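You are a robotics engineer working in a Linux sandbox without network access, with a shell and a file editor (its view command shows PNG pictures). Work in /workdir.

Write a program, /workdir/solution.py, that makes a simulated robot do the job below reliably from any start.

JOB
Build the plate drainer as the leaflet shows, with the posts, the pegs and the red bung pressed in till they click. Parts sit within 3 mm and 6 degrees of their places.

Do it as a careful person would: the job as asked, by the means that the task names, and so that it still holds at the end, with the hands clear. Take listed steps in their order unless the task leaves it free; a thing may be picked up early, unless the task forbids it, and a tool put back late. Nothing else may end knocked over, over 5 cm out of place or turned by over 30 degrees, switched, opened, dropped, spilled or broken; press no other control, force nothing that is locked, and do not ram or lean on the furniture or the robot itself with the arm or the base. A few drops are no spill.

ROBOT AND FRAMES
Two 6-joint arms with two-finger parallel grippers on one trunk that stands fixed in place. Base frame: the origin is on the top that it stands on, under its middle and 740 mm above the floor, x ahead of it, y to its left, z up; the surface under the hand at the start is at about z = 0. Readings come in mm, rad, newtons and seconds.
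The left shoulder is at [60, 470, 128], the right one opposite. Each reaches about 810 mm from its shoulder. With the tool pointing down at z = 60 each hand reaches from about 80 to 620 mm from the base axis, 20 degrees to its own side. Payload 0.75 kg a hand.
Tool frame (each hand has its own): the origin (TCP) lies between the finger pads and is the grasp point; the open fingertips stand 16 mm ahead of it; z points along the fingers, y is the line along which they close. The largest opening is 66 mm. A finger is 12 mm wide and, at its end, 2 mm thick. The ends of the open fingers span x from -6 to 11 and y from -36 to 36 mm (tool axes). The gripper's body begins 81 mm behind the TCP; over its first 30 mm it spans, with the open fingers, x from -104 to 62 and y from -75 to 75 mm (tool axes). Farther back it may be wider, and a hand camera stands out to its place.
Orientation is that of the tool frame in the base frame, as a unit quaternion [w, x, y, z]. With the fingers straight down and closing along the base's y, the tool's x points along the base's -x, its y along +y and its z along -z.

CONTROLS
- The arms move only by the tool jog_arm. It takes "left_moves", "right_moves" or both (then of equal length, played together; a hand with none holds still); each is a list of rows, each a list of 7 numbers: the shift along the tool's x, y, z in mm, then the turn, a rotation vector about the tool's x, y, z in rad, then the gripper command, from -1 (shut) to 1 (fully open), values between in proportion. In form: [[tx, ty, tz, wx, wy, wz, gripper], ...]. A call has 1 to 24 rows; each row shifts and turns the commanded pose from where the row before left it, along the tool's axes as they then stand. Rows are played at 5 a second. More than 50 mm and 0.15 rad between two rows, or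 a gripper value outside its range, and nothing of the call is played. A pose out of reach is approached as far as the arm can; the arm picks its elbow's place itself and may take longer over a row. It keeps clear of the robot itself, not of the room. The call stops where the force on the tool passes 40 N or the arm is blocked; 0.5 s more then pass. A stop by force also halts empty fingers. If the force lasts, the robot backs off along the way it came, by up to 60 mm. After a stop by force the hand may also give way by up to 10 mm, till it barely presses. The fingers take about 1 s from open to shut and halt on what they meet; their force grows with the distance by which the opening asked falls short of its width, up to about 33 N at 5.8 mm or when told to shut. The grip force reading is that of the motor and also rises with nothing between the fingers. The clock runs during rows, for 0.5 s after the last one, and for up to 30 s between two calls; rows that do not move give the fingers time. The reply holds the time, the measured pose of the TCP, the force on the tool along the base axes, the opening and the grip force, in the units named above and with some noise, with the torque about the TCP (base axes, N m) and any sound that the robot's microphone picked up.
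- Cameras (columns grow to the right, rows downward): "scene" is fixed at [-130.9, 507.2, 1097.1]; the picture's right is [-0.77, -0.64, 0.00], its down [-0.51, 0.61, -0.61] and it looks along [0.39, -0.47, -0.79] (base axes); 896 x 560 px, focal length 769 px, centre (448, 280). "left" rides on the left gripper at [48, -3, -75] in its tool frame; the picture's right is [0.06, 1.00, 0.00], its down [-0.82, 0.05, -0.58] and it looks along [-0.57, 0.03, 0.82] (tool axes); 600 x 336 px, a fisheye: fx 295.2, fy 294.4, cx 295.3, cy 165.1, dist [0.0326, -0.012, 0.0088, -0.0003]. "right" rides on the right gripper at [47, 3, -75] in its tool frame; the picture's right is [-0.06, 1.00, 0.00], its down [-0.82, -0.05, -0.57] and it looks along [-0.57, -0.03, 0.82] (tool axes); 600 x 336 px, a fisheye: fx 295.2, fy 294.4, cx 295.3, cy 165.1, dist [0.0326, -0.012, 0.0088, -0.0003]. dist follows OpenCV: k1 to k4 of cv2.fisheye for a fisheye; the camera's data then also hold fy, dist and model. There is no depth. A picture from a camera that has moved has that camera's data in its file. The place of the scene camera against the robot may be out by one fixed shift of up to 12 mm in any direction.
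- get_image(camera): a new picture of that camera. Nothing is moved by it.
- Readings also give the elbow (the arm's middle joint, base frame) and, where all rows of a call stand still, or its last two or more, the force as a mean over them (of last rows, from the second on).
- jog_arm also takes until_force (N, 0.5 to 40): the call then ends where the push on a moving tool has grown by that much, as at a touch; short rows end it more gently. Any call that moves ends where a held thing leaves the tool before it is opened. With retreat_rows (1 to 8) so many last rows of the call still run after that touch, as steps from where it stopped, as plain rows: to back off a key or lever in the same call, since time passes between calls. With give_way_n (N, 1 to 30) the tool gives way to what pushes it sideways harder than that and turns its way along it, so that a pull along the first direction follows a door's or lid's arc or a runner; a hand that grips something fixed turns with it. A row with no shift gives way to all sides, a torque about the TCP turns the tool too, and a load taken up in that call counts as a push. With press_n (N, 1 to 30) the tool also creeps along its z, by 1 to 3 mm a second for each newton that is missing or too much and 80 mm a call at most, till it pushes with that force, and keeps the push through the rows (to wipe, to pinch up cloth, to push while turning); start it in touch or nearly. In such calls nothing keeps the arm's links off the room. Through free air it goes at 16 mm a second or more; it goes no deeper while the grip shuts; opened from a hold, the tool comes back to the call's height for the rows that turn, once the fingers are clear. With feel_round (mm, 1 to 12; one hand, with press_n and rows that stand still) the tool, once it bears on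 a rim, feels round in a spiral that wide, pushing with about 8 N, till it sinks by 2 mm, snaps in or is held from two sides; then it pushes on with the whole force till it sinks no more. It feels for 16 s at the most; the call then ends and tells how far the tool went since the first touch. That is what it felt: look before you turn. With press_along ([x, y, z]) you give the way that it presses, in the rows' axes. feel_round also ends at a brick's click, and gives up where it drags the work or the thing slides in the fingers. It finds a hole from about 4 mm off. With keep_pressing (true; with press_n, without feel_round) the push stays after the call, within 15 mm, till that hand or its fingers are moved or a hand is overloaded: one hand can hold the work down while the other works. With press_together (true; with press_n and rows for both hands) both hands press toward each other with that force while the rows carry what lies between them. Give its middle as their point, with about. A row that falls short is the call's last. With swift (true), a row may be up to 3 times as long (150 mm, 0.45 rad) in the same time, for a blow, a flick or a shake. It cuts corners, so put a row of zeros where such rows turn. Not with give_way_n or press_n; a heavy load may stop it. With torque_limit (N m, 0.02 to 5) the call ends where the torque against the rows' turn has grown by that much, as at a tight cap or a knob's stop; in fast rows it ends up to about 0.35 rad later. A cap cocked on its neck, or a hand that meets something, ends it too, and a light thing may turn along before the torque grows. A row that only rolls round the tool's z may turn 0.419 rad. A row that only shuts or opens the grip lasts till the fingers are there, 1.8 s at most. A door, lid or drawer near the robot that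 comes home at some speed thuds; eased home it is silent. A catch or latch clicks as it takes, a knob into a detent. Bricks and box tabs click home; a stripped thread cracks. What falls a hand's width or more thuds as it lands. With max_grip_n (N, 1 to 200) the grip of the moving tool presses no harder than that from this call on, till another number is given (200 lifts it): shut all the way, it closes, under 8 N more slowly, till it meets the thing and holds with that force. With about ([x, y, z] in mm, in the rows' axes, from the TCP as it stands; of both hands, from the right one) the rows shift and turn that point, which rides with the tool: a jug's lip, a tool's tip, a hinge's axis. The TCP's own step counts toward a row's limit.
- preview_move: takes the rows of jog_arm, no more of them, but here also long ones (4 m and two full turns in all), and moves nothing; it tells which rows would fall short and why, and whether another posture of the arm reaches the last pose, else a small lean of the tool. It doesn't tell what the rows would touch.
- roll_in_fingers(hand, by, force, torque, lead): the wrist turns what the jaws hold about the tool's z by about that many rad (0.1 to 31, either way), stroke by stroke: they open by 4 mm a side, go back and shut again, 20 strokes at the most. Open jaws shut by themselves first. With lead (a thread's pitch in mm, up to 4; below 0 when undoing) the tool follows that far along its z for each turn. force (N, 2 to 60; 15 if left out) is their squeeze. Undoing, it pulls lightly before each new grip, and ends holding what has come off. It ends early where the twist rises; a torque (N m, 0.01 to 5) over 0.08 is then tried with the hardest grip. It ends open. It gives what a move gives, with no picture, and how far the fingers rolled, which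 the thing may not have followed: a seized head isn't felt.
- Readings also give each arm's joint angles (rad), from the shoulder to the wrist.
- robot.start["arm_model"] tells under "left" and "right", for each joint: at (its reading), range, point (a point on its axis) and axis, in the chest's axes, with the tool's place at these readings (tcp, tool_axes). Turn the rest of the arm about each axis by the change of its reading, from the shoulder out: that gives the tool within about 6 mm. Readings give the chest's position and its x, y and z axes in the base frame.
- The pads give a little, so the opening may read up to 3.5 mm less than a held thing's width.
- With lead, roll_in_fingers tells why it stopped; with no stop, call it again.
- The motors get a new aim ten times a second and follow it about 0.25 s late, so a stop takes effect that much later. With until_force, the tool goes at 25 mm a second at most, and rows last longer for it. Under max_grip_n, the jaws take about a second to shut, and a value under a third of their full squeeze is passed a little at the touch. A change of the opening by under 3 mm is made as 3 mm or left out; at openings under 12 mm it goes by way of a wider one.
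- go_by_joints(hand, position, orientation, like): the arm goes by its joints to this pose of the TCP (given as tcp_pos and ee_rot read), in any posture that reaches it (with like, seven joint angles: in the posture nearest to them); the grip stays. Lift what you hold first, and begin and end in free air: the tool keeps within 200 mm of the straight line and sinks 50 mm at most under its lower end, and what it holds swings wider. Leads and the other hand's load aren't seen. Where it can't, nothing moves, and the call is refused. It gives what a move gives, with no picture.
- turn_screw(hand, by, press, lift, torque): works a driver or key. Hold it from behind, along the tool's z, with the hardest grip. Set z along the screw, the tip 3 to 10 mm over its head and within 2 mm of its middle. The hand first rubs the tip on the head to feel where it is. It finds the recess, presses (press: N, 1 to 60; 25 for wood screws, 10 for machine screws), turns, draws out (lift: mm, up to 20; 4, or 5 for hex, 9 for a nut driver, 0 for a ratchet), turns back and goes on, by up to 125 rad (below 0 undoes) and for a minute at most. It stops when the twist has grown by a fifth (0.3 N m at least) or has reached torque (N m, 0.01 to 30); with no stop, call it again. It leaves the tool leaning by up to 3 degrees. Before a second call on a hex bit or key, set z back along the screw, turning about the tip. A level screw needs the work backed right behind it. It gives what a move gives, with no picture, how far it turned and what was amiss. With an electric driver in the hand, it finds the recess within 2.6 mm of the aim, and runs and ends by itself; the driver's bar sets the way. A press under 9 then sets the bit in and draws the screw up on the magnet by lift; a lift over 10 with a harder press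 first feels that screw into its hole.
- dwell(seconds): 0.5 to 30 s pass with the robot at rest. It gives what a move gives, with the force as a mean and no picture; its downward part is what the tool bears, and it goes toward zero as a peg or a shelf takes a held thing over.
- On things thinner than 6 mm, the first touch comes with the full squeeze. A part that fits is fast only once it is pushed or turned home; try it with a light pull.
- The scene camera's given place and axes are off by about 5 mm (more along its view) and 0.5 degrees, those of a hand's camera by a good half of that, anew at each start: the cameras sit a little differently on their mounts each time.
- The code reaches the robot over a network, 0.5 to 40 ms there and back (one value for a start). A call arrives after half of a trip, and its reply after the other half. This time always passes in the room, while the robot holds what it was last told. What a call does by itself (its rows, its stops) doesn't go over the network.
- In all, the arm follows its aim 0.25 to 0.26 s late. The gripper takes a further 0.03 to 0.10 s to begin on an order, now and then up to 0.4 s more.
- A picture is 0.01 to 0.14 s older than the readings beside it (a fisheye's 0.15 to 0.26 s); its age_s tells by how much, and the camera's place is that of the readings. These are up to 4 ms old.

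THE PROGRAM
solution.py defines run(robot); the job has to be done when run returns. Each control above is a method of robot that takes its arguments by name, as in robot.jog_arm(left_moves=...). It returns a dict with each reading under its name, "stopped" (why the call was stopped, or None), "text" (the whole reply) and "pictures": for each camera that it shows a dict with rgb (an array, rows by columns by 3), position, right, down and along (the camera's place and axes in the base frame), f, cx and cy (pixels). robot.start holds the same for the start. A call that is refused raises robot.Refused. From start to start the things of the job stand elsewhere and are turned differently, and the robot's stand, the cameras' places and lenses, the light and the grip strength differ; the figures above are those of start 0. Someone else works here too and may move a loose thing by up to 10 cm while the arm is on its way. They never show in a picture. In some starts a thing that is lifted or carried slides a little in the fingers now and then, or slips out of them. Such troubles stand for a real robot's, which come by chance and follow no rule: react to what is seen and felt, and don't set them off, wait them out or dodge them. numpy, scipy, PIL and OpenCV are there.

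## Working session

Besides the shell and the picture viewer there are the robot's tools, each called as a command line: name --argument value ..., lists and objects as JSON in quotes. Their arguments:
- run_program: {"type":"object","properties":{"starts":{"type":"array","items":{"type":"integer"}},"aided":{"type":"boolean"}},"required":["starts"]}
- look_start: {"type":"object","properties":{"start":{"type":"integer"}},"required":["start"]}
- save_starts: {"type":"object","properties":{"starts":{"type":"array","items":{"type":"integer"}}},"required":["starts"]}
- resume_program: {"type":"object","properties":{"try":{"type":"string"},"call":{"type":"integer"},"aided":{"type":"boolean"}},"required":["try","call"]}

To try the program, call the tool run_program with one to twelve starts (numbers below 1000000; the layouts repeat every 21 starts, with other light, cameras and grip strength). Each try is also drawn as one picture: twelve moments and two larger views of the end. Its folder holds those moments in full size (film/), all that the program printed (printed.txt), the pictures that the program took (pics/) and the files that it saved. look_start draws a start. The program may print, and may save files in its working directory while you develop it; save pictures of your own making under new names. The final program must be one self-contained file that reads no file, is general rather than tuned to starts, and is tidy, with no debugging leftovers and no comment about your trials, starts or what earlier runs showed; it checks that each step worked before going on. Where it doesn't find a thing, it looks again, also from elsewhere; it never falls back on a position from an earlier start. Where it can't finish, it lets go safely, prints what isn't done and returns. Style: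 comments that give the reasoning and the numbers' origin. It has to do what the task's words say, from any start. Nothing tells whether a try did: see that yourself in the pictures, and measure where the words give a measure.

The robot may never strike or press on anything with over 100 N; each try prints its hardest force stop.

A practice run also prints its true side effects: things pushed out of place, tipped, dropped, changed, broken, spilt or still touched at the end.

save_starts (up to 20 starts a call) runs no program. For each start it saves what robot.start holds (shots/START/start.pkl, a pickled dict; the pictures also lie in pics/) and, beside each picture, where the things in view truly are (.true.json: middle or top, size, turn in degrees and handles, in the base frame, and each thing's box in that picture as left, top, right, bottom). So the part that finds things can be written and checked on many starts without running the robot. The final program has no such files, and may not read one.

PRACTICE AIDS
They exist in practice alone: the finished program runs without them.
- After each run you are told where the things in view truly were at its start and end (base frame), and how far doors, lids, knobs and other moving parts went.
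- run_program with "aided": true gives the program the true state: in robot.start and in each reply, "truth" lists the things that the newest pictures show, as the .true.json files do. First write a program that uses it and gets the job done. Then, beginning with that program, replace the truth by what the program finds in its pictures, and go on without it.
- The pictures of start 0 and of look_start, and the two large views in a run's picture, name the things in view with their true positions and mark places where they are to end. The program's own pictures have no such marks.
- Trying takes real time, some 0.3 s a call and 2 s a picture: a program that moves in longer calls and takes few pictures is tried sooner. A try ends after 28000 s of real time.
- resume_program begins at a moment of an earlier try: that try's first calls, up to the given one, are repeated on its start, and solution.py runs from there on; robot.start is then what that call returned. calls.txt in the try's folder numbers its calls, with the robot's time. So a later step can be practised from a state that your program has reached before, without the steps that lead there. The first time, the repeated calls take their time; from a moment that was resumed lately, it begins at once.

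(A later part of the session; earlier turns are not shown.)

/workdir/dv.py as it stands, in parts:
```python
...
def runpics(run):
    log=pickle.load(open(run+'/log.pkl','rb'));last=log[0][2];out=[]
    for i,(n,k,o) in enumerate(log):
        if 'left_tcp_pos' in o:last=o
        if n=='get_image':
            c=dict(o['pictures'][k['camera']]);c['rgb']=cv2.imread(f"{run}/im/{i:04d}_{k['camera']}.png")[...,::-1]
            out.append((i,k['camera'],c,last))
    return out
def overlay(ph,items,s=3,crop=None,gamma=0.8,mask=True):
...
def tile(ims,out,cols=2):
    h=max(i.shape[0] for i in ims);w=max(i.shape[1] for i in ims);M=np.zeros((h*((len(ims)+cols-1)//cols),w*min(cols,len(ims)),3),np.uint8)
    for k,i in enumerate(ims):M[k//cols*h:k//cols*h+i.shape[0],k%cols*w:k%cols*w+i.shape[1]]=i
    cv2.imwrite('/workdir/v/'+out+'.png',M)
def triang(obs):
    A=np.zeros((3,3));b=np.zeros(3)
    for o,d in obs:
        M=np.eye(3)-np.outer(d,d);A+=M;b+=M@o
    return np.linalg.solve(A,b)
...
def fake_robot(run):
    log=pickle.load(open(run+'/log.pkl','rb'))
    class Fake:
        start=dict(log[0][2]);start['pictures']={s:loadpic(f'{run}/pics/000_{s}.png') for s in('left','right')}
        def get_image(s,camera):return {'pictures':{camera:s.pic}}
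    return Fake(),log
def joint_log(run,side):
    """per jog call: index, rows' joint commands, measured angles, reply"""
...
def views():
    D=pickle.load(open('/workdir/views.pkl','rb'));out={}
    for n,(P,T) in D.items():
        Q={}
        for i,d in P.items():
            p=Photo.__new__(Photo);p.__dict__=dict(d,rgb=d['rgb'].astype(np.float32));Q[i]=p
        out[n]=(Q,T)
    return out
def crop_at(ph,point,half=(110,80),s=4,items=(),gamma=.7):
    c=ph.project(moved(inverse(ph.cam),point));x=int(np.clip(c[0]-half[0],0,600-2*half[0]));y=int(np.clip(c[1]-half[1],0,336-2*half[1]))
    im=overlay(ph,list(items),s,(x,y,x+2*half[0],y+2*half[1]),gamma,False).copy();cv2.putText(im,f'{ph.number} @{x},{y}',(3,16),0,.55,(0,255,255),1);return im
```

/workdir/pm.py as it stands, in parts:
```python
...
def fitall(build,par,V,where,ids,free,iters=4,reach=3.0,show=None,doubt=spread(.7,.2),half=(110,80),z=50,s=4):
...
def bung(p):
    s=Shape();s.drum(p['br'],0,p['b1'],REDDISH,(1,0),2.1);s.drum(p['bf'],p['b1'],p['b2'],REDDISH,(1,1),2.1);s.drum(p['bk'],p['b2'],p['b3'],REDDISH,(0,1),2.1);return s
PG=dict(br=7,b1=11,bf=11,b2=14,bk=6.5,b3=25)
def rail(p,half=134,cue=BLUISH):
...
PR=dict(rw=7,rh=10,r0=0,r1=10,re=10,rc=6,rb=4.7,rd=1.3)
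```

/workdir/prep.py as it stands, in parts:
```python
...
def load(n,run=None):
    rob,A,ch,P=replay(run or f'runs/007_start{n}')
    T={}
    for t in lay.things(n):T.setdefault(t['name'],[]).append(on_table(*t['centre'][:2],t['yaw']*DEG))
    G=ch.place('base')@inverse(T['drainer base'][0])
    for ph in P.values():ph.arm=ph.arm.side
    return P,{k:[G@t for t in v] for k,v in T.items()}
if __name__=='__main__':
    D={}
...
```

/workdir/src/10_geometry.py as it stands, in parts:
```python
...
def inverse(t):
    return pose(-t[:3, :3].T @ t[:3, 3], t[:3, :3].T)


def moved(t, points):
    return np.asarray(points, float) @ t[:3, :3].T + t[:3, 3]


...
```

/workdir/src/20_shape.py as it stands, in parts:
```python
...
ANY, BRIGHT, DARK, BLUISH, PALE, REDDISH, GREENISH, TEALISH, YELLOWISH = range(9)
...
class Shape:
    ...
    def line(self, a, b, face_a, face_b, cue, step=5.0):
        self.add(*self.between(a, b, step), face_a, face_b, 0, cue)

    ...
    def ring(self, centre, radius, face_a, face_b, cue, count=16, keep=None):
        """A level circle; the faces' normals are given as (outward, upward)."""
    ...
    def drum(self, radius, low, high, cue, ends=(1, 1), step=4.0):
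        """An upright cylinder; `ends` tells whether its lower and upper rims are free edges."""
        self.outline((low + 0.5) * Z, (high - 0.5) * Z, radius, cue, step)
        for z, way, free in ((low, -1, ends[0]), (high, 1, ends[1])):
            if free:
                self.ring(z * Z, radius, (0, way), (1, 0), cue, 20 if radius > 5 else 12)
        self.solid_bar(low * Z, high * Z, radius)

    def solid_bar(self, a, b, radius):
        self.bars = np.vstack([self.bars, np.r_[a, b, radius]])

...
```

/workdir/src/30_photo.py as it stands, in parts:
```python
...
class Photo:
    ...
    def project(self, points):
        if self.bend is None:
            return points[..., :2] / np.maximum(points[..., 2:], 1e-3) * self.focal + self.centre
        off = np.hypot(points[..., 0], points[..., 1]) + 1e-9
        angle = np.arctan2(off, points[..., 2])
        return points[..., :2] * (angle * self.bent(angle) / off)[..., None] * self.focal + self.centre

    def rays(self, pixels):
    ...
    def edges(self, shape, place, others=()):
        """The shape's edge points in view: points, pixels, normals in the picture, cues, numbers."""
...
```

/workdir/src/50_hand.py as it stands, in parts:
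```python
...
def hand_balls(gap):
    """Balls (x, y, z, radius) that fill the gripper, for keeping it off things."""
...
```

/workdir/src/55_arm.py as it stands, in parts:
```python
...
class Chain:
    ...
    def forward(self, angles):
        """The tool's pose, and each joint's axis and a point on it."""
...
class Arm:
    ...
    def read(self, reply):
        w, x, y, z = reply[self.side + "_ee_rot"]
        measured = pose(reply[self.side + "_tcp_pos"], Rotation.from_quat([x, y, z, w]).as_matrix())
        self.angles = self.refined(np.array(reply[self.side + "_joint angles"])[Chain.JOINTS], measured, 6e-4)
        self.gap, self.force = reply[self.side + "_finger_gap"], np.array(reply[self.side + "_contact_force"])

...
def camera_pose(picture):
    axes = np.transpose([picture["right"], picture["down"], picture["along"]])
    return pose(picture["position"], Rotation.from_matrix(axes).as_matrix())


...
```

View /workdir/v/a.png

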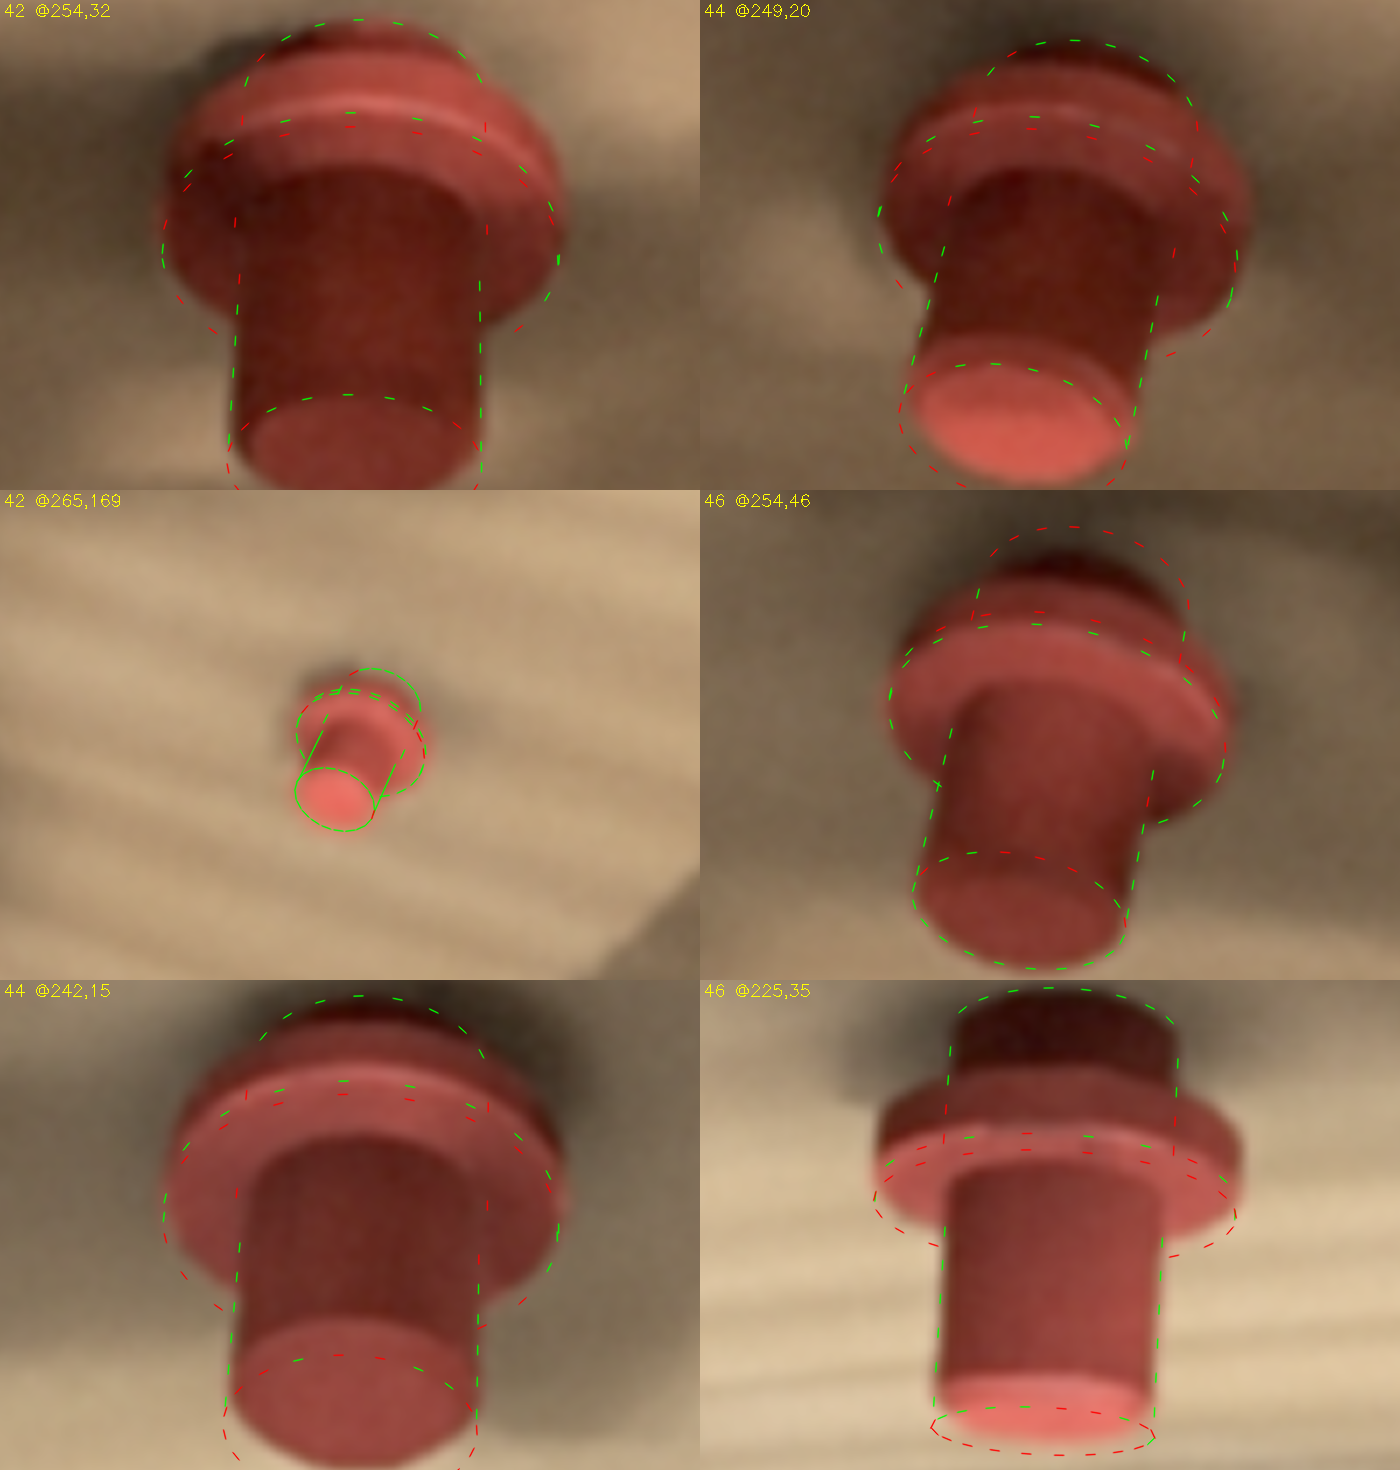

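```bash
cd /workdir && python3 - <<'EOF'
s=open('pm.py').read()
s=s.replace("s.drum(p['bk'],p['b2'],p['b3'],REDDISH,(0,1),2.1);return s","s.drum(p['bk'],p['b2'],p['b3'],REDDISH,(0,0),2.1);s.ring(p['b4']*Z,p['bt'],(0,1),(1,1),REDDISH,20);s.solid_bar(0*Z,p['b4']*Z,p['bt']);return s")
s=s.replace("PG=dict(br=7,b1=11,bf=11,b2=14,bk=6.5,b3=25)","PG=dict(br=6.8,b1=7,bf=11,b2=10,bk=6.3,b3=23.5,b4=25,bt=5.2)")
open('pm.py','w').write(s)
EOF
python3 -c "
from pm import *
V=views()
def where(n,T):return T['drain bung'][0]
ids={0:(42,44),1:(42,44,46),14:(42,44,46)}
par,vs=fitall(bung,PG,V,where,ids,'br b1 bf b2 bk b4 bt'.split(),reach=4,show=[(0,42),(0,44),(1,42),(1,46),(14,44),(14,46)],half=(55,45),s=4,z=12)
import shutil;shutil.copy('v/a.png','v/b.png')
for n in V:
  for k in('long rail','short rail'):
    for t in V[n][1][k]:
      print(n,k,[(i,int(np.linalg.norm(ph.cam[:3,3]-t[:3,3])),len(ph.edges(rail(PR,134 if k[0]=='l' else 84),inverse(ph.cam)@t)[0])) for i,ph in V[n][0].items() if np.linalg.norm(ph.cam[:3,3]-t[:3,3])<290])
"
```

```text
support 0.79 rms 0.51 br=6.85(0.15) b1=6.44(0.21) bf=10.95(0.06) b2=9.84(0.18) bk=6.48(0.05) b4=24.38(0.17) bt=5.36(0.06)
support 0.73 rms 0.35 br=6.91(0.16) b1=6.52(0.23) bf=10.97(0.06) b2=9.78(0.19) bk=6.49(0.06) b4=24.34(0.18) bt=5.33(0.06)
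0 long rail [(20, 266, 0), (28, 283, 0), (76, 266, 189), (78, 134, 84), (80, 163, 99), (84, 266, 203), (86, 213, 50)]
0 long rail [(5, 255, 0), (7, 209, 0), (59, 265, 0), (63, 225, 0), (69, 227, 79), (71, 248, 101), (82, 264, 218), (84, 132, 77), (86, 173, 161), (90, 279, 0)]
0 short rail [(14, 280, 0), (18, 239, 0), (26, 218, 0), (28, 286, 116), (30, 247, 0), (32, 245, 72), (34, 174, 0), (36, 220, 77), (38, 191, 0), (40, 262, 114), (42, 210, 0), (44, 209, 0), (46, 232, 107), (48, 218, 190), (50, 257, 76), (52, 171, 0)]
0 short rail [(18, 237, 0), (20, 284, 66), (30, 248, 71), (38, 262, 95), (42, 125, 0), (44, 123, 0), (50, 233, 208), (52, 218, 137)]
1 long rail [(7, 248, 0), (71, 243, 0), (79, 266, 129), (81, 140, 87), (83, 150, 90), (88, 289, 0)]
1 long rail [(57, 270, 98), (59, 204, 0), (61, 278, 139), (63, 265, 49), (65, 198, 73), (76, 228, 0)]
1 short rail [(14, 232, 0), (16, 241, 0), (18, 230, 61), (20, 222, 0), (22, 156, 0), (26, 282, 0), (30, 203, 0), (34, 236, 63), (38, 254, 0), (48, 237, 209), (50, 221, 151), (52, 261, 0), (54, 286, 16), (81, 253, 173), (83, 231, 71)]
1 short rail [(18, 258, 0), (22, 231, 79), (32, 244, 68), (36, 284, 138), (40, 252, 91), (44, 159, 83), (46, 158, 49), (52, 238, 190), (54, 221, 136)]
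14 long rail [(7, 278, 0), (20, 271, 0), (82, 259, 140), (84, 138, 89), (86, 152, 91)]
14 long rail [(7, 241, 0), (67, 275, 0), (73, 278, 98), (75, 234, 0), (80, 246, 0)]
14 short rail [(14, 286, 76), (16, 281, 201), (18, 234, 0), (20, 266, 67), (22, 192, 54), (32, 267, 88), (50, 233, 208), (52, 224, 150), (54, 225, 46), (56, 256, 91)]
14 short rail [(18, 276, 0), (22, 252, 35), (32, 264, 6), (40, 276, 82), (50, 283, 113), (52, 241, 203), (54, 233, 209), (56, 224, 193)]
```

View /workdir/v/b.png

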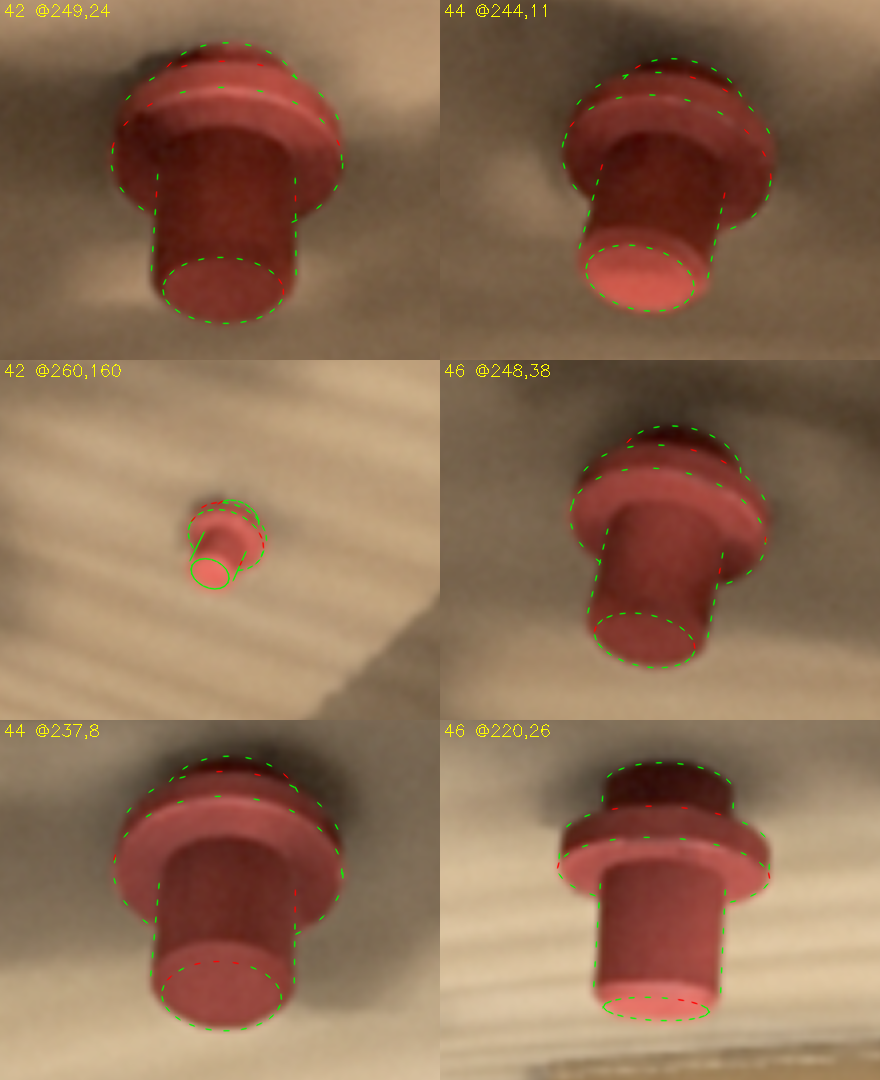

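```bash
cd /workdir && python3 -c "
from pm import *
V=views()
def where(n,T):return T['long rail'][0]
ids={0:(76,78,80,84),1:(79,81,83),14:(82,84,86)}
par,vs=fitall(rail,PR,V,where,ids,'rw rh r0 r1 re rc rb'.split(),reach=3)
sh=rail(par);ims=[]
for v in vs:
    if (v['n'],v['ph'].number) in [(0,78),(0,80),(1,81),(1,83),(14,84),(14,86)]:
        e=min((moved(v['W'],(s*130,0,5)) for s in(1,-1)),key=lambda p:np.linalg.norm(p-v['ph'].cam[:3,3]))
        ims.append(crop_at(v['ph'],e,(60,45),5,[(sh,v['place'],v.get('on'))]))
def where(n,T):return T['short rail'][0]
ids={0:(46,48),1:(48,50,81),14:(50,52,16)}
par,vs=fitall(lambda p:rail(p,84,DARK),par,V,where,ids,'rw rh r0 r1 re rc rb'.split(),reach=3)
sh=rail(par,84,DARK)
for v in vs[1:4]:ims.append(crop_at(v['ph'],v['W'][:3,3],(150,112),2,[(sh,v['place'],v.get('on'))]))
tile(ims,'a',3)
"
```

```text
support 0.82 rms 0.41 rw=6.09(0.04) rh=9.52(0.21) r0=-0.12(0.30) r1=9.67(0.24) re=9.84(0.05) rc=5.81(0.06) rb=4.35(0.06)
support 0.78 rms 0.35 rw=6.09(0.04) rh=9.50(0.22) r0=-0.07(0.30) r1=9.67(0.24) re=9.85(0.05) rc=5.86(0.06) rb=4.34(0.06)
support 0.80 rms 0.41 rw=6.31(0.04) rh=9.70(0.20) r0=0.57(0.25) r1=9.17(0.21) re=9.79(0.06) rc=5.68(0.08) rb=4.06(0.10)
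support 0.77 rms 0.28 rw=6.30(0.04) rh=9.66(0.20) r0=0.49(0.25) r1=9.10(0.21) re=9.80(0.07) rc=5.82(0.08) rb=4.08(0.11)
```

View /workdir/v/a.png

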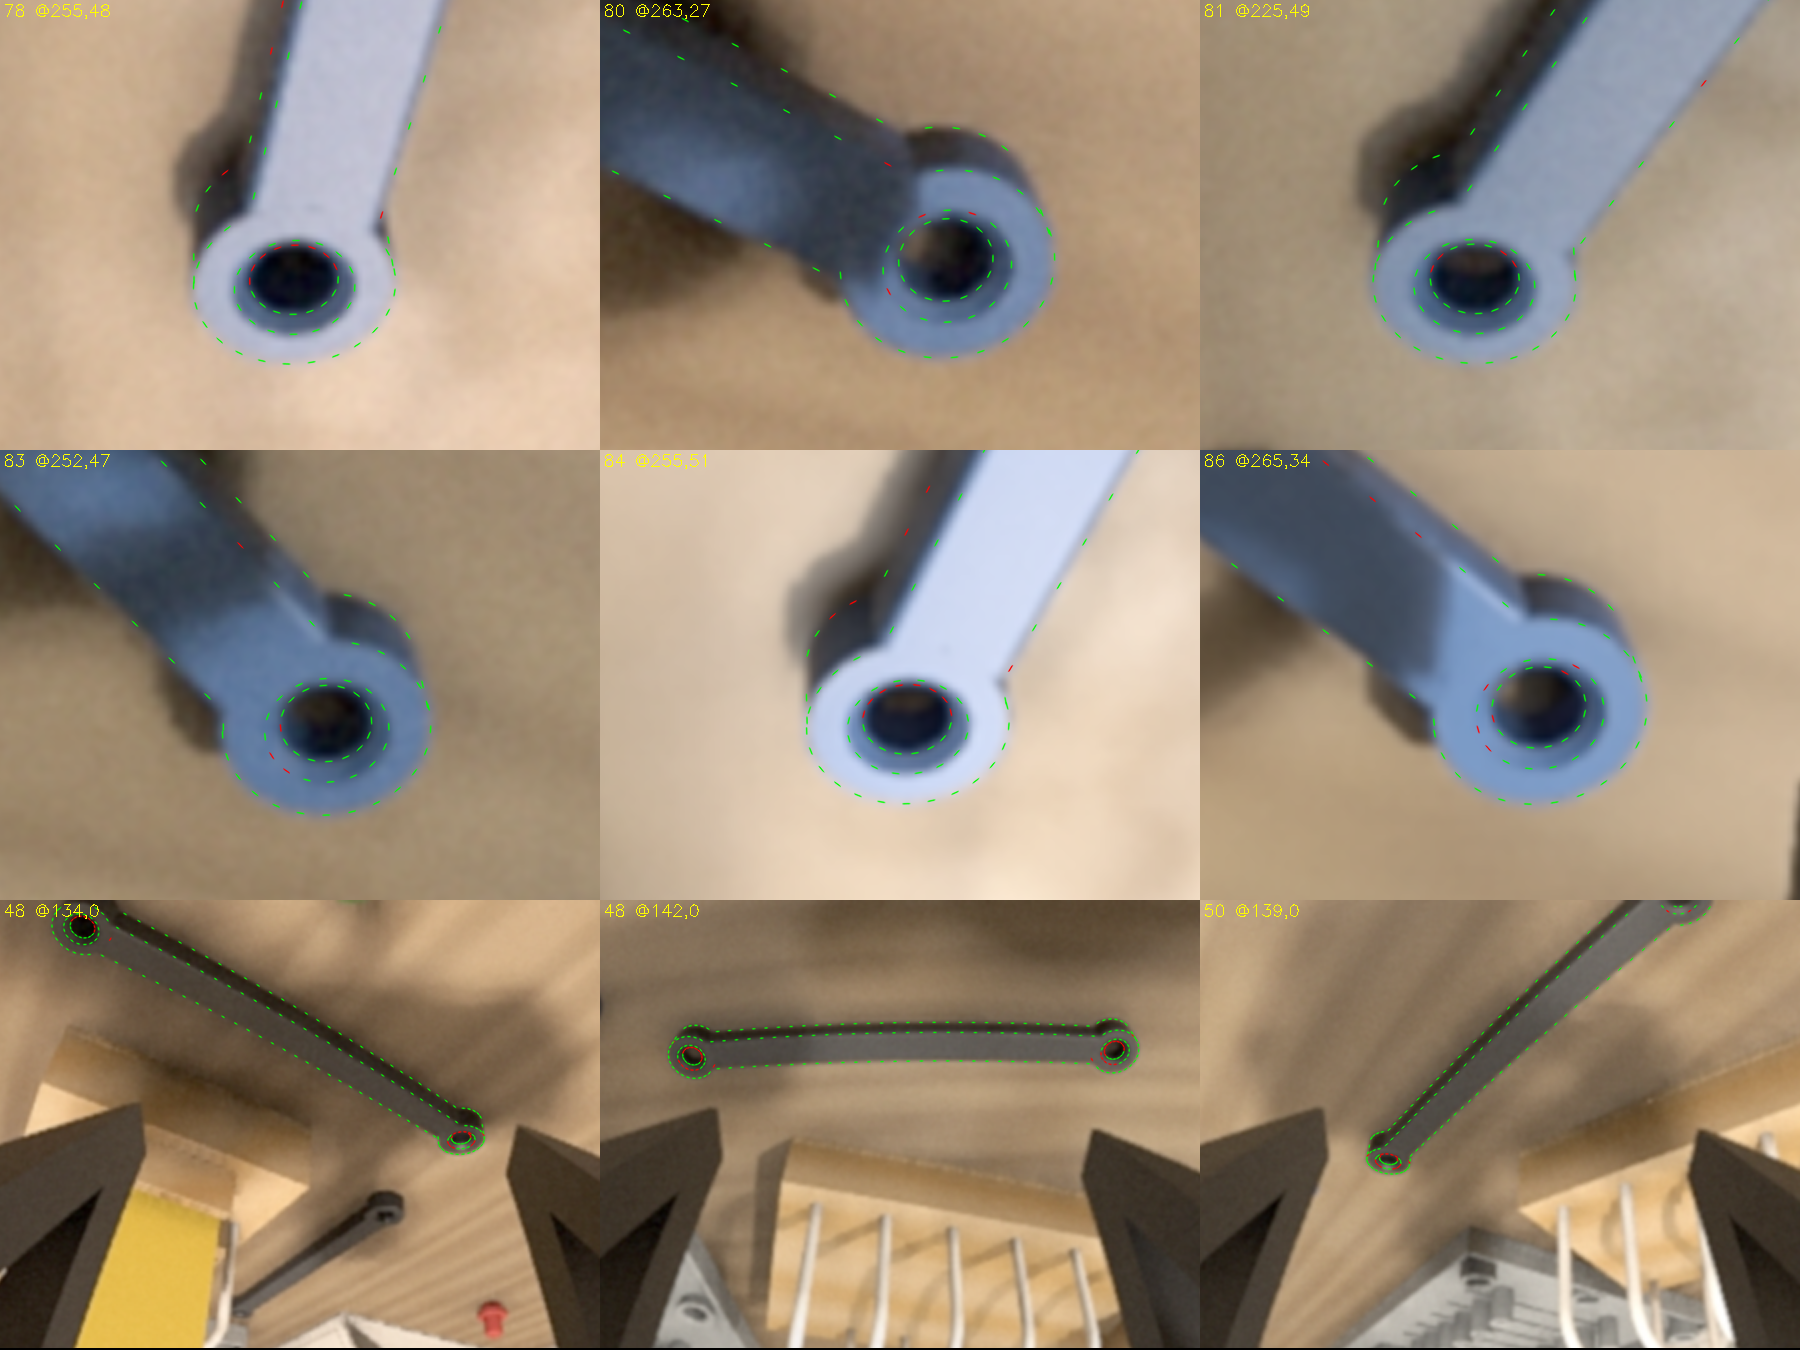

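```bash
cd /workdir && cat > t6.py <<'EOF'
from dv import *
def ground(ph,cam,z=0,k=0.4,xr=(-100,850),yr=(-800,600)):
    xs=xr[1]-np.arange(int((xr[1]-xr[0])*k))/k;ys=yr[1]-np.arange(int((yr[1]-yr[0])*k))/k
    G=np.stack(np.broadcast_arrays(xs[:,None],ys[None],z+0.),-1);c=moved(inverse(cam),G);px=ph.project(c).astype(np.float32)
    im=cv2.remap(ph.rgb,px,None,cv2.INTER_LINEAR);im[c[...,2]<1]=0
    im=np.ascontiguousarray(im.clip(0,255).astype(np.uint8)[...,::-1])
    P=lambda x,y:(int((yr[1]-y)*k),int((xr[1]-x)*k))
    return im,P
if __name__=='__main__':
    ims=[]
    for n in range(20):
        st=pickle.load(open(f'shots/{n}/start.pkl','rb'));p=st['pictures']['scene'];im,P=ground(Photo(p),camera_pose(p),k=0.33)
        for y in(-700,-650,-360,-20):cv2.line(im,P(850,y),P(-100,y),(0,255,255))
        for x in(515,760):cv2.line(im,P(x,600),P(x,-800),(0,255,255))
        cv2.putText(im,str(n),(5,25),0,.8,(0,0,255),2);ims.append(im)
    tile(ims,'a',4)
EOF
python3 t6.py
```

```text
(no output)
```

View /workdir/v/a.png

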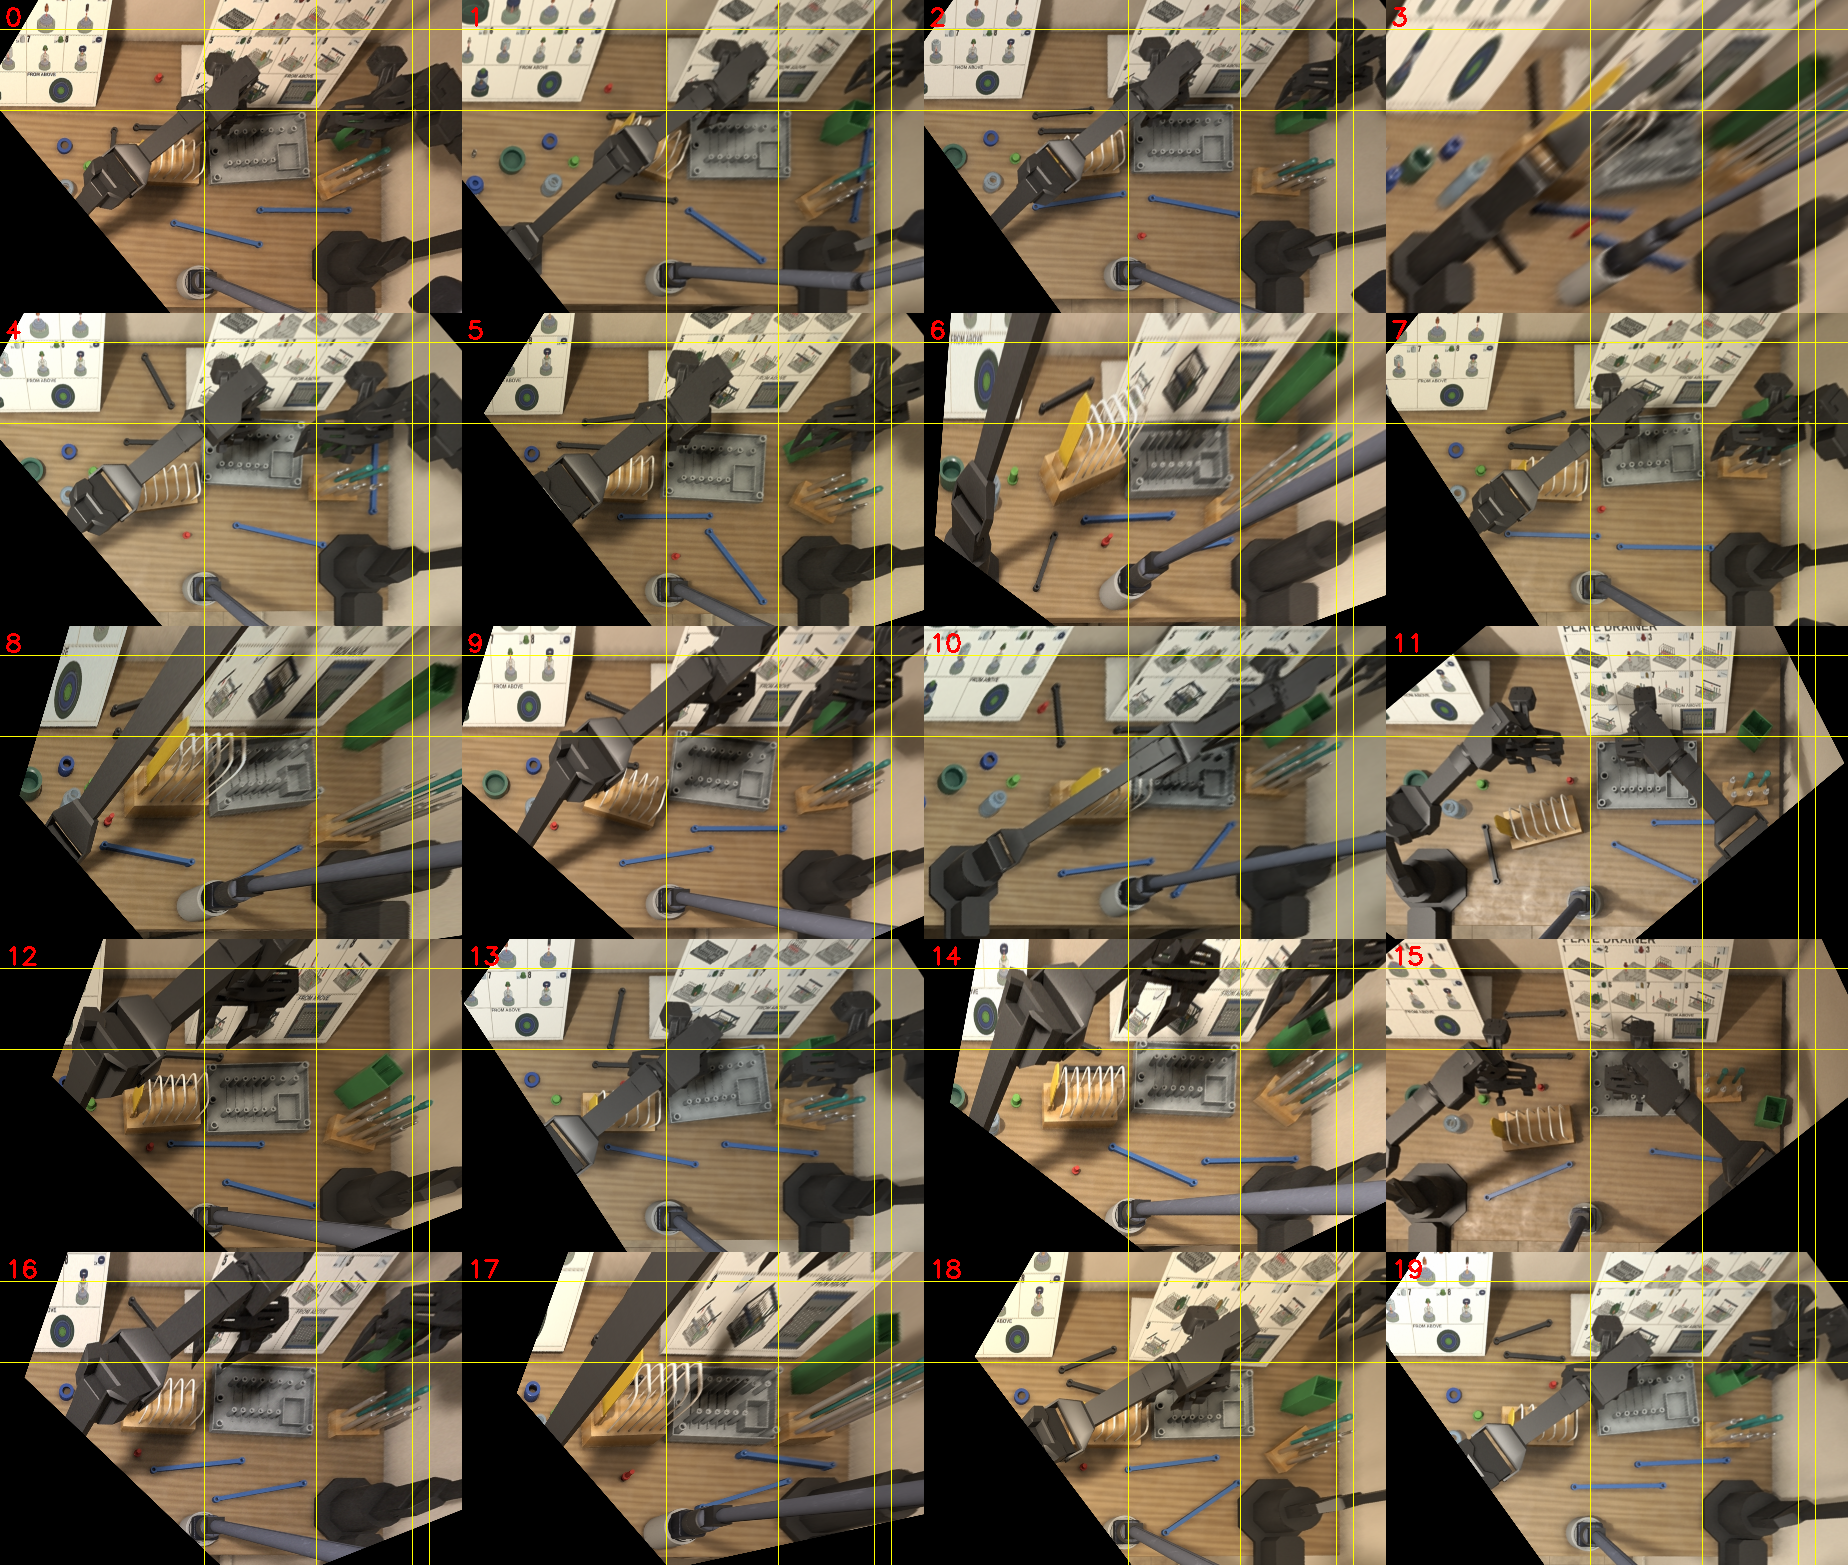

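```bash
cd /workdir && python3 -c "
from dv import *
V=views()
ims=[]
for n,ids in {0:(88,90,63),1:(88,90,65),14:(92,67,20)}.items():
    for i in ids:
        im=overlay(V[n][0][i],[],1,mask=False,gamma=1).copy();cv2.putText(im,f'{n}:{i}',(3,330),0,.6,(0,255,255));ims.append(im)
tile(ims,'a',3)
"; grep -n "arm " runs/007_start*/printed.txt | head -20
```

```text
runs/007_start0/printed.txt:38:the right arm stopped in row 15 (right hand): the arm was blocked; the commanded pose is now the measured one
runs/007_start0/printed.txt:42:the right arm stopped in row 24 (right hand): the arm was blocked (upper arm on something outside); the commanded pose is now the measured one
runs/007_start1/printed.txt:38:the right arm stopped in row 14 (right hand): the arm was blocked (forearm on something outside); the commanded pose is now the measured one
runs/007_start1/printed.txt:42:the right arm stopped in row 22 (right hand): the arm was blocked (upper arm on something outside); the commanded pose is now the measured one
runs/007_start1/printed.txt:46:the right arm stopped in row 21 (right hand): the force on the tool passed its limit at 40 N (the readings are from after the stop); the commanded pose is now the measured one
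runs/007_start1/printed.txt:47:the right arm stopped in row 10 (right hand): the force on the tool passed its limit at 45 N (the readings are from after the stop); the commanded pose is now the measured one
runs/007_start1/printed.txt:48:the right arm stopped in row 9 (right hand): the force on the tool passed its limit at 44 N (the readings are from after the stop); the commanded pose is now the measured one
runs/007_start14/printed.txt:38:the right arm stopped in row 15 (right hand): the arm was blocked; the commanded pose is now the measured one
runs/007_start14/printed.txt:46:the right arm stopped in row 17 (right hand): the arm was blocked; the commanded pose is now the measured one
runs/007_start14/printed.txt:47:the right arm stopped in row 5 (right hand): the arm was blocked (upper arm on something outside); the commanded pose is now the measured one
runs/007_start14/printed.txt:48:the right arm stopped in row 3 (right hand): the arm was blocked (upper arm on something outside); the commanded pose is now the measured one
runs/007_start14/printed.txt:49:the right arm stopped in row 3 (right hand): the arm was blocked (upper arm on something outside); the commanded pose is now the measured one
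```

View /workdir/v/a.png

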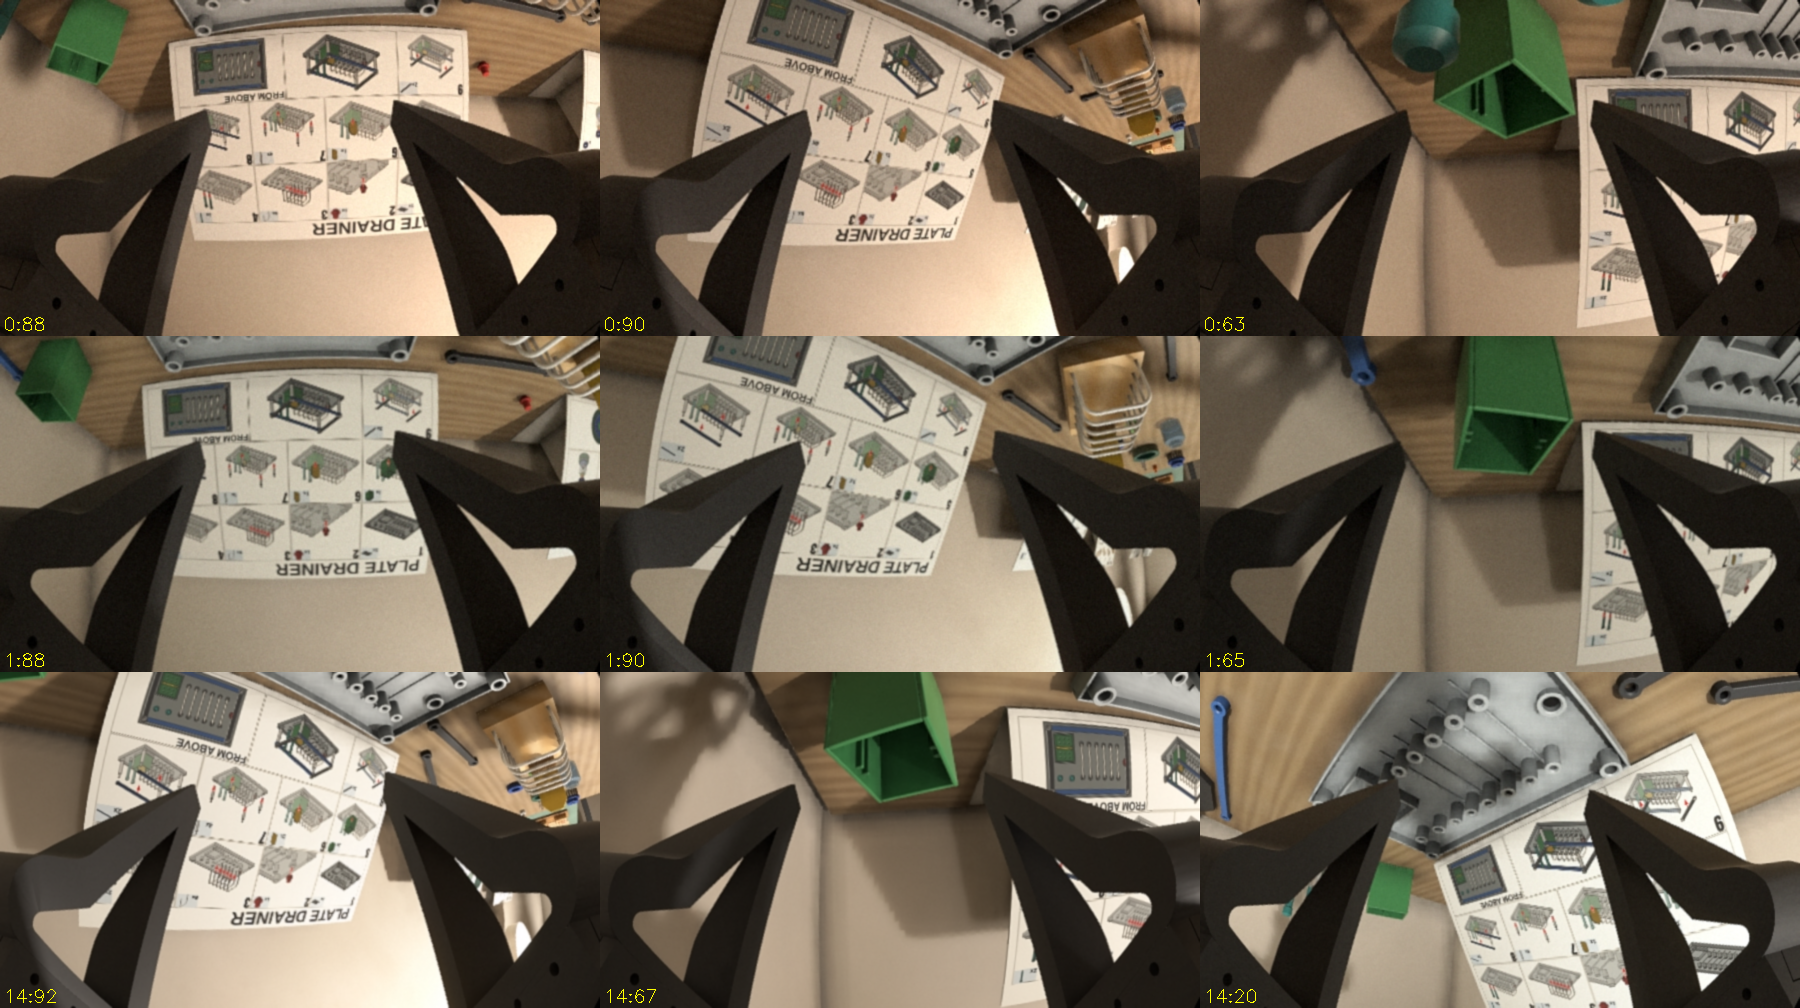

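```bash
cd /workdir && cat > t7.py <<'EOF'
from dv import *
V=views()
def ray(n,i,px):
    ph=V[n][0][i];return ph.cam[:3,3],ph.cam[:3,:3]@ph.rays(np.array(px,float))
def onz(n,i,px,z=0):
    o,d=ray(n,i,px);return o+d*(z-o[2])/d[2]
print('corner',onz(0,63,(228,153)),onz(0,63,(100,5)),onz(1,65,(230,160)),onz(1,65,(176,75)),onz(14,67,(225,138)),onz(14,67,(145,5)))
print('leaflet0',onz(0,88,(168,43)),onz(0,88,(468,31)),triang([ray(0,88,(193,240)),ray(0,90,(89,240)),ray(0,63,(379,327))]))
print('leaflet1',onz(1,88,(143,49)),onz(1,88,(438,37)),triang([ray(1,88,(176,242)),ray(1,65,(377,329))]),triang([ray(1,88,(427,238)),ray(1,90,(332,240))]))
for n in(0,1,14):
    run=f'runs/007_start{n}';rob,log=fake_robot(run);A=Arm(rob,'right')
    for i,cs,q,o,k in joint_log(run,'right'):
        t,ax,pts=A.chain.forward(q);hb=hand_balls(66);y=(moved(t,hb[:,:3])[:,1]-hb[:,3]).min()
        ys=np.array([A.chain.forward(c)[2][[2,4],1] for c in cs]).min(0)
        if o['stopped'] or min(pts[2,1],pts[4,1],y,*ys)<-520:print(n,i,'elbow',pts[2].round(),'wrist',pts[4].round(),'hand',y.round(),'cmd',ys.round(),q[:3],(o['stopped'] or '')[30:90])
EOF
python3 t7.py
```

```text
corner [ 722.88 -577.66    0.  ] [ 415.   -601.77    0.  ] [ 745.65 -637.87    0.  ] [ 513.85 -635.4     0.  ] [ 721.16 -591.26    0.  ] [ 479.78 -592.2     0.  ]
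leaflet0 [ 550.51 -385.19    0.  ] [542.77  48.28   0.  ] [ 684.12 -375.96  265.28]
leaflet1 [ 553.03 -435.13    0.  ] [549.86  -7.34   0.  ] [ 723.49 -423.56  270.69] [691.35  -9.67 267.34]
0 54 elbow [ 237. -474.  377.] wrist [ 534. -479.  331.] hand -542.0 cmd [-473. -478.] [-0.02  0.42  1.3 ] 
0 56 elbow [ 104. -479.  430.] wrist [ 381. -537.  329.] hand -575.0 cmd [-481. -536.] [-0.21 -0.05  1.96] 
0 58 elbow [  89. -463.  432.] wrist [ 372. -399.  357.] hand -500.0 cmd [-477. -536.] [ 0.23 -0.1   1.92] 
0 62 elbow [   2. -470.  428.] wrist [ 276. -471.  307.] hand -543.0 cmd [-471. -470.] [-0.   -0.39  2.37] 
0 66 elbow [  46. -464.  433.] wrist [ 312. -584.  367.] hand -619.0 cmd [-470. -599.] [-0.43 -0.25  2.04] : the arm was blocked; the commanded pose is now the measure
0 67 elbow [  59. -471.  434.] wrist [ 273. -269.  374.] hand -400.0 cmd [-473. -583.] [ 0.76 -0.2   1.97] 
0 70 elbow [-119. -380.  359.] wrist [ 147. -514.  321.] hand -549.0 cmd [-500. -514.] [-0.47 -0.91  2.61] 
0 72 elbow [ 136. -482.  424.] wrist [ 424. -528.  357.] hand -562.0 cmd [-482. -541.] [-0.16  0.06  1.74] 
0 74 elbow [ -17. -512.  421.] wrist [ 244. -369.  388.] hand -459.0 cmd [-537. -526.] [ 0.5  -0.49  2.17] : the arm was blocked (upper arm on something outside); the 
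1 6 elbow [ -13. -522.  421.] wrist [ 218. -357.  322.] hand -406.0 cmd [-524. -368.] [ 0.62 -0.49  2.4 ] 
1 56 elbow [ 230. -488.  382.] wrist [ 525. -519.  334.] hand -596.0 cmd [-488. -518.] [-0.1   0.4   1.33] 
1 58 elbow [ 105. -486.  430.] wrist [ 372. -582.  332.] hand -627.0 cmd [-492. -583.] [-0.34 -0.04  1.94] 
1 60 elbow [  70. -469.  434.] wrist [ 358. -437.  356.] hand -540.0 cmd [-484. -582.] [ 0.11 -0.16  2.  ] 
1 62 elbow [ 163. -477.  416.] wrist [ 454. -498.  349.] hand -575.0 cmd [-478. -498.] [-0.07  0.15  1.65] 
1 64 elbow [   1. -457.  428.] wrist [ 268. -517.  306.] hand -592.0 cmd [-477. -518.] [-0.22 -0.4   2.38] 
1 66 elbow [ -28. -478.  421.] wrist [ 271. -452.  409.] hand -532.0 cmd [-478. -518.] [ 0.08 -0.49  2.1 ] 
1 68 elbow [  20. -439.  430.] wrist [ 252. -620.  370.] hand -654.0 cmd [-473. -633.] [-0.66 -0.36  2.13] : the arm was blocked (forearm on something outside); the co
1 69 elbow [  18. -529.  425.] wrist [ 190. -289.  373.] hand -425.0 cmd [-532. -606.] [ 0.95 -0.43  2.18] 
1 70 elbow [  26. -523.  427.] wrist [ 179. -281.  339.] hand -419.0 cmd [-536. -284.] [ 1.01 -0.4   2.27] 
1 72 elbow [  26. -249.  336.] wrist [  71. -545.  332.] hand -586.0 cmd [-538. -551.] [-1.42 -1.02  2.6 ] 
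1 73 elbow [  26. -249.  336.] wrist [  71. -545.  330.] hand -586.0 cmd [-249. -544.] [-1.42 -1.02  2.61] 
1 75 elbow [  80. -475.  433.] wrist [ 360. -548.  351.] hand -587.0 cmd [-476. -610.] [-0.25 -0.13  1.97] 
1 77 elbow [ -65. -566.  390.] wrist [ 173. -384.  397.] hand -484.0 cmd [-616. -544.] [ 0.65 -0.74  2.28] : the arm was blocked (upper arm on something outside); the 
1 78 elbow [  62. -465.  434.] wrist [ 168. -190.  378.] hand -271.0 cmd [-560. -357.] [ 1.2  -0.18  1.94] 
1 84 elbow [  74. -475.  434.] wrist [ 355. -573.  396.] hand -648.0 cmd [-480. -604.] [-0.33 -0.15  1.84] : the force on the tool passed its limit at 40 N (the readin
1 85 elbow [  11. -434.  428.] wrist [ 251. -613.  405.] hand -647.0 cmd [-473. -655.] [-0.64 -0.39  2.04] : the force on the tool passed its limit at 45 N (the readin
1 86 elbow [ -35. -369.  401.] wrist [ 170. -588.  393.] hand -649.0 cmd [-425. -613.] [-0.82 -0.66  2.26]  the force on the tool passed its limit at 44 N (the reading
1 87 elbow [  65. -461.  434.] wrist [ 198. -194.  396.] hand -276.0 cmd [-489. -579.] [ 1.11 -0.16  1.86] 
14 58 elbow [ 283. -479.  337.] wrist [ 583. -491.  330.] hand -562.0 cmd [-479. -491.] [-0.04  0.62  0.97] 
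14 60 elbow [ 154. -492.  418.] wrist [ 434. -557.  331.] hand -602.0 cmd [-492. -556.] [-0.23  0.13  1.74] 
14 62 elbow [ 128. -459.  426.] wrist [ 416. -414.  358.] hand -514.0 cmd [-490. -556.] [0.16 0.03 1.77] 
14 64 elbow [ 220. -468.  389.] wrist [ 516. -466.  344.] hand -537.0 cmd [-468. -465.] [0.01 0.35 1.37] 
14 66 elbow [  53. -469.  434.] wrist [ 326. -491.  312.] hand -565.0 cmd [-472. -491.] [-0.08 -0.22  2.21] 
14 70 elbow [ 109. -486.  429.] wrist [ 387. -576.  363.] hand -611.0 cmd [-494. -608.] [-0.31 -0.03  1.82] : the arm was blocked; the commanded pose is now the measure
14 71 elbow [  85. -452.  432.] wrist [ 321. -276.  375.] hand -406.0 cmd [-484. -576.] [ 0.64 -0.09  1.86] 
14 74 elbow [ -56. -424.  407.] wrist [ 211. -529.  321.] hand -571.0 cmd [-481. -529.] [-0.37 -0.62  2.48] 
14 76 elbow [ 197. -488.  401.] wrist [ 492. -525.  361.] hand -560.0 cmd [-488. -544.] [-0.13  0.27  1.43] 
14 78 elbow [  -2. -498.  426.] wrist [ 268. -375.  388.] hand -461.0 cmd [-500. -524.] [ 0.43 -0.42  2.12] 
14 87 elbow [ -32. -521.  415.] wrist [ 230. -375.  414.] hand -445.0 cmd [-526. -400.] [ 0.51 -0.55  2.12] : the arm was blocked; the commanded pose is now the measure
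14 88 elbow [ -32. -522.  415.] wrist [ 229. -375.  411.] hand -440.0 cmd [-555. -371.] [ 0.51 -0.55  2.13]  the arm was blocked (upper arm on something outside); the c
14 89 elbow [ -31. -522.  415.] wrist [ 230. -373.  410.] hand -440.0 cmd [-555. -348.] [ 0.52 -0.54  2.13]  the arm was blocked (upper arm on something outside); the c
14 90 elbow [ -20. -521.  419.] wrist [ 233. -361.  410.] hand -433.0 cmd [-520. -348.] [ 0.56 -0.51  2.11]  the arm was blocked (upper arm on something outside); the c
```

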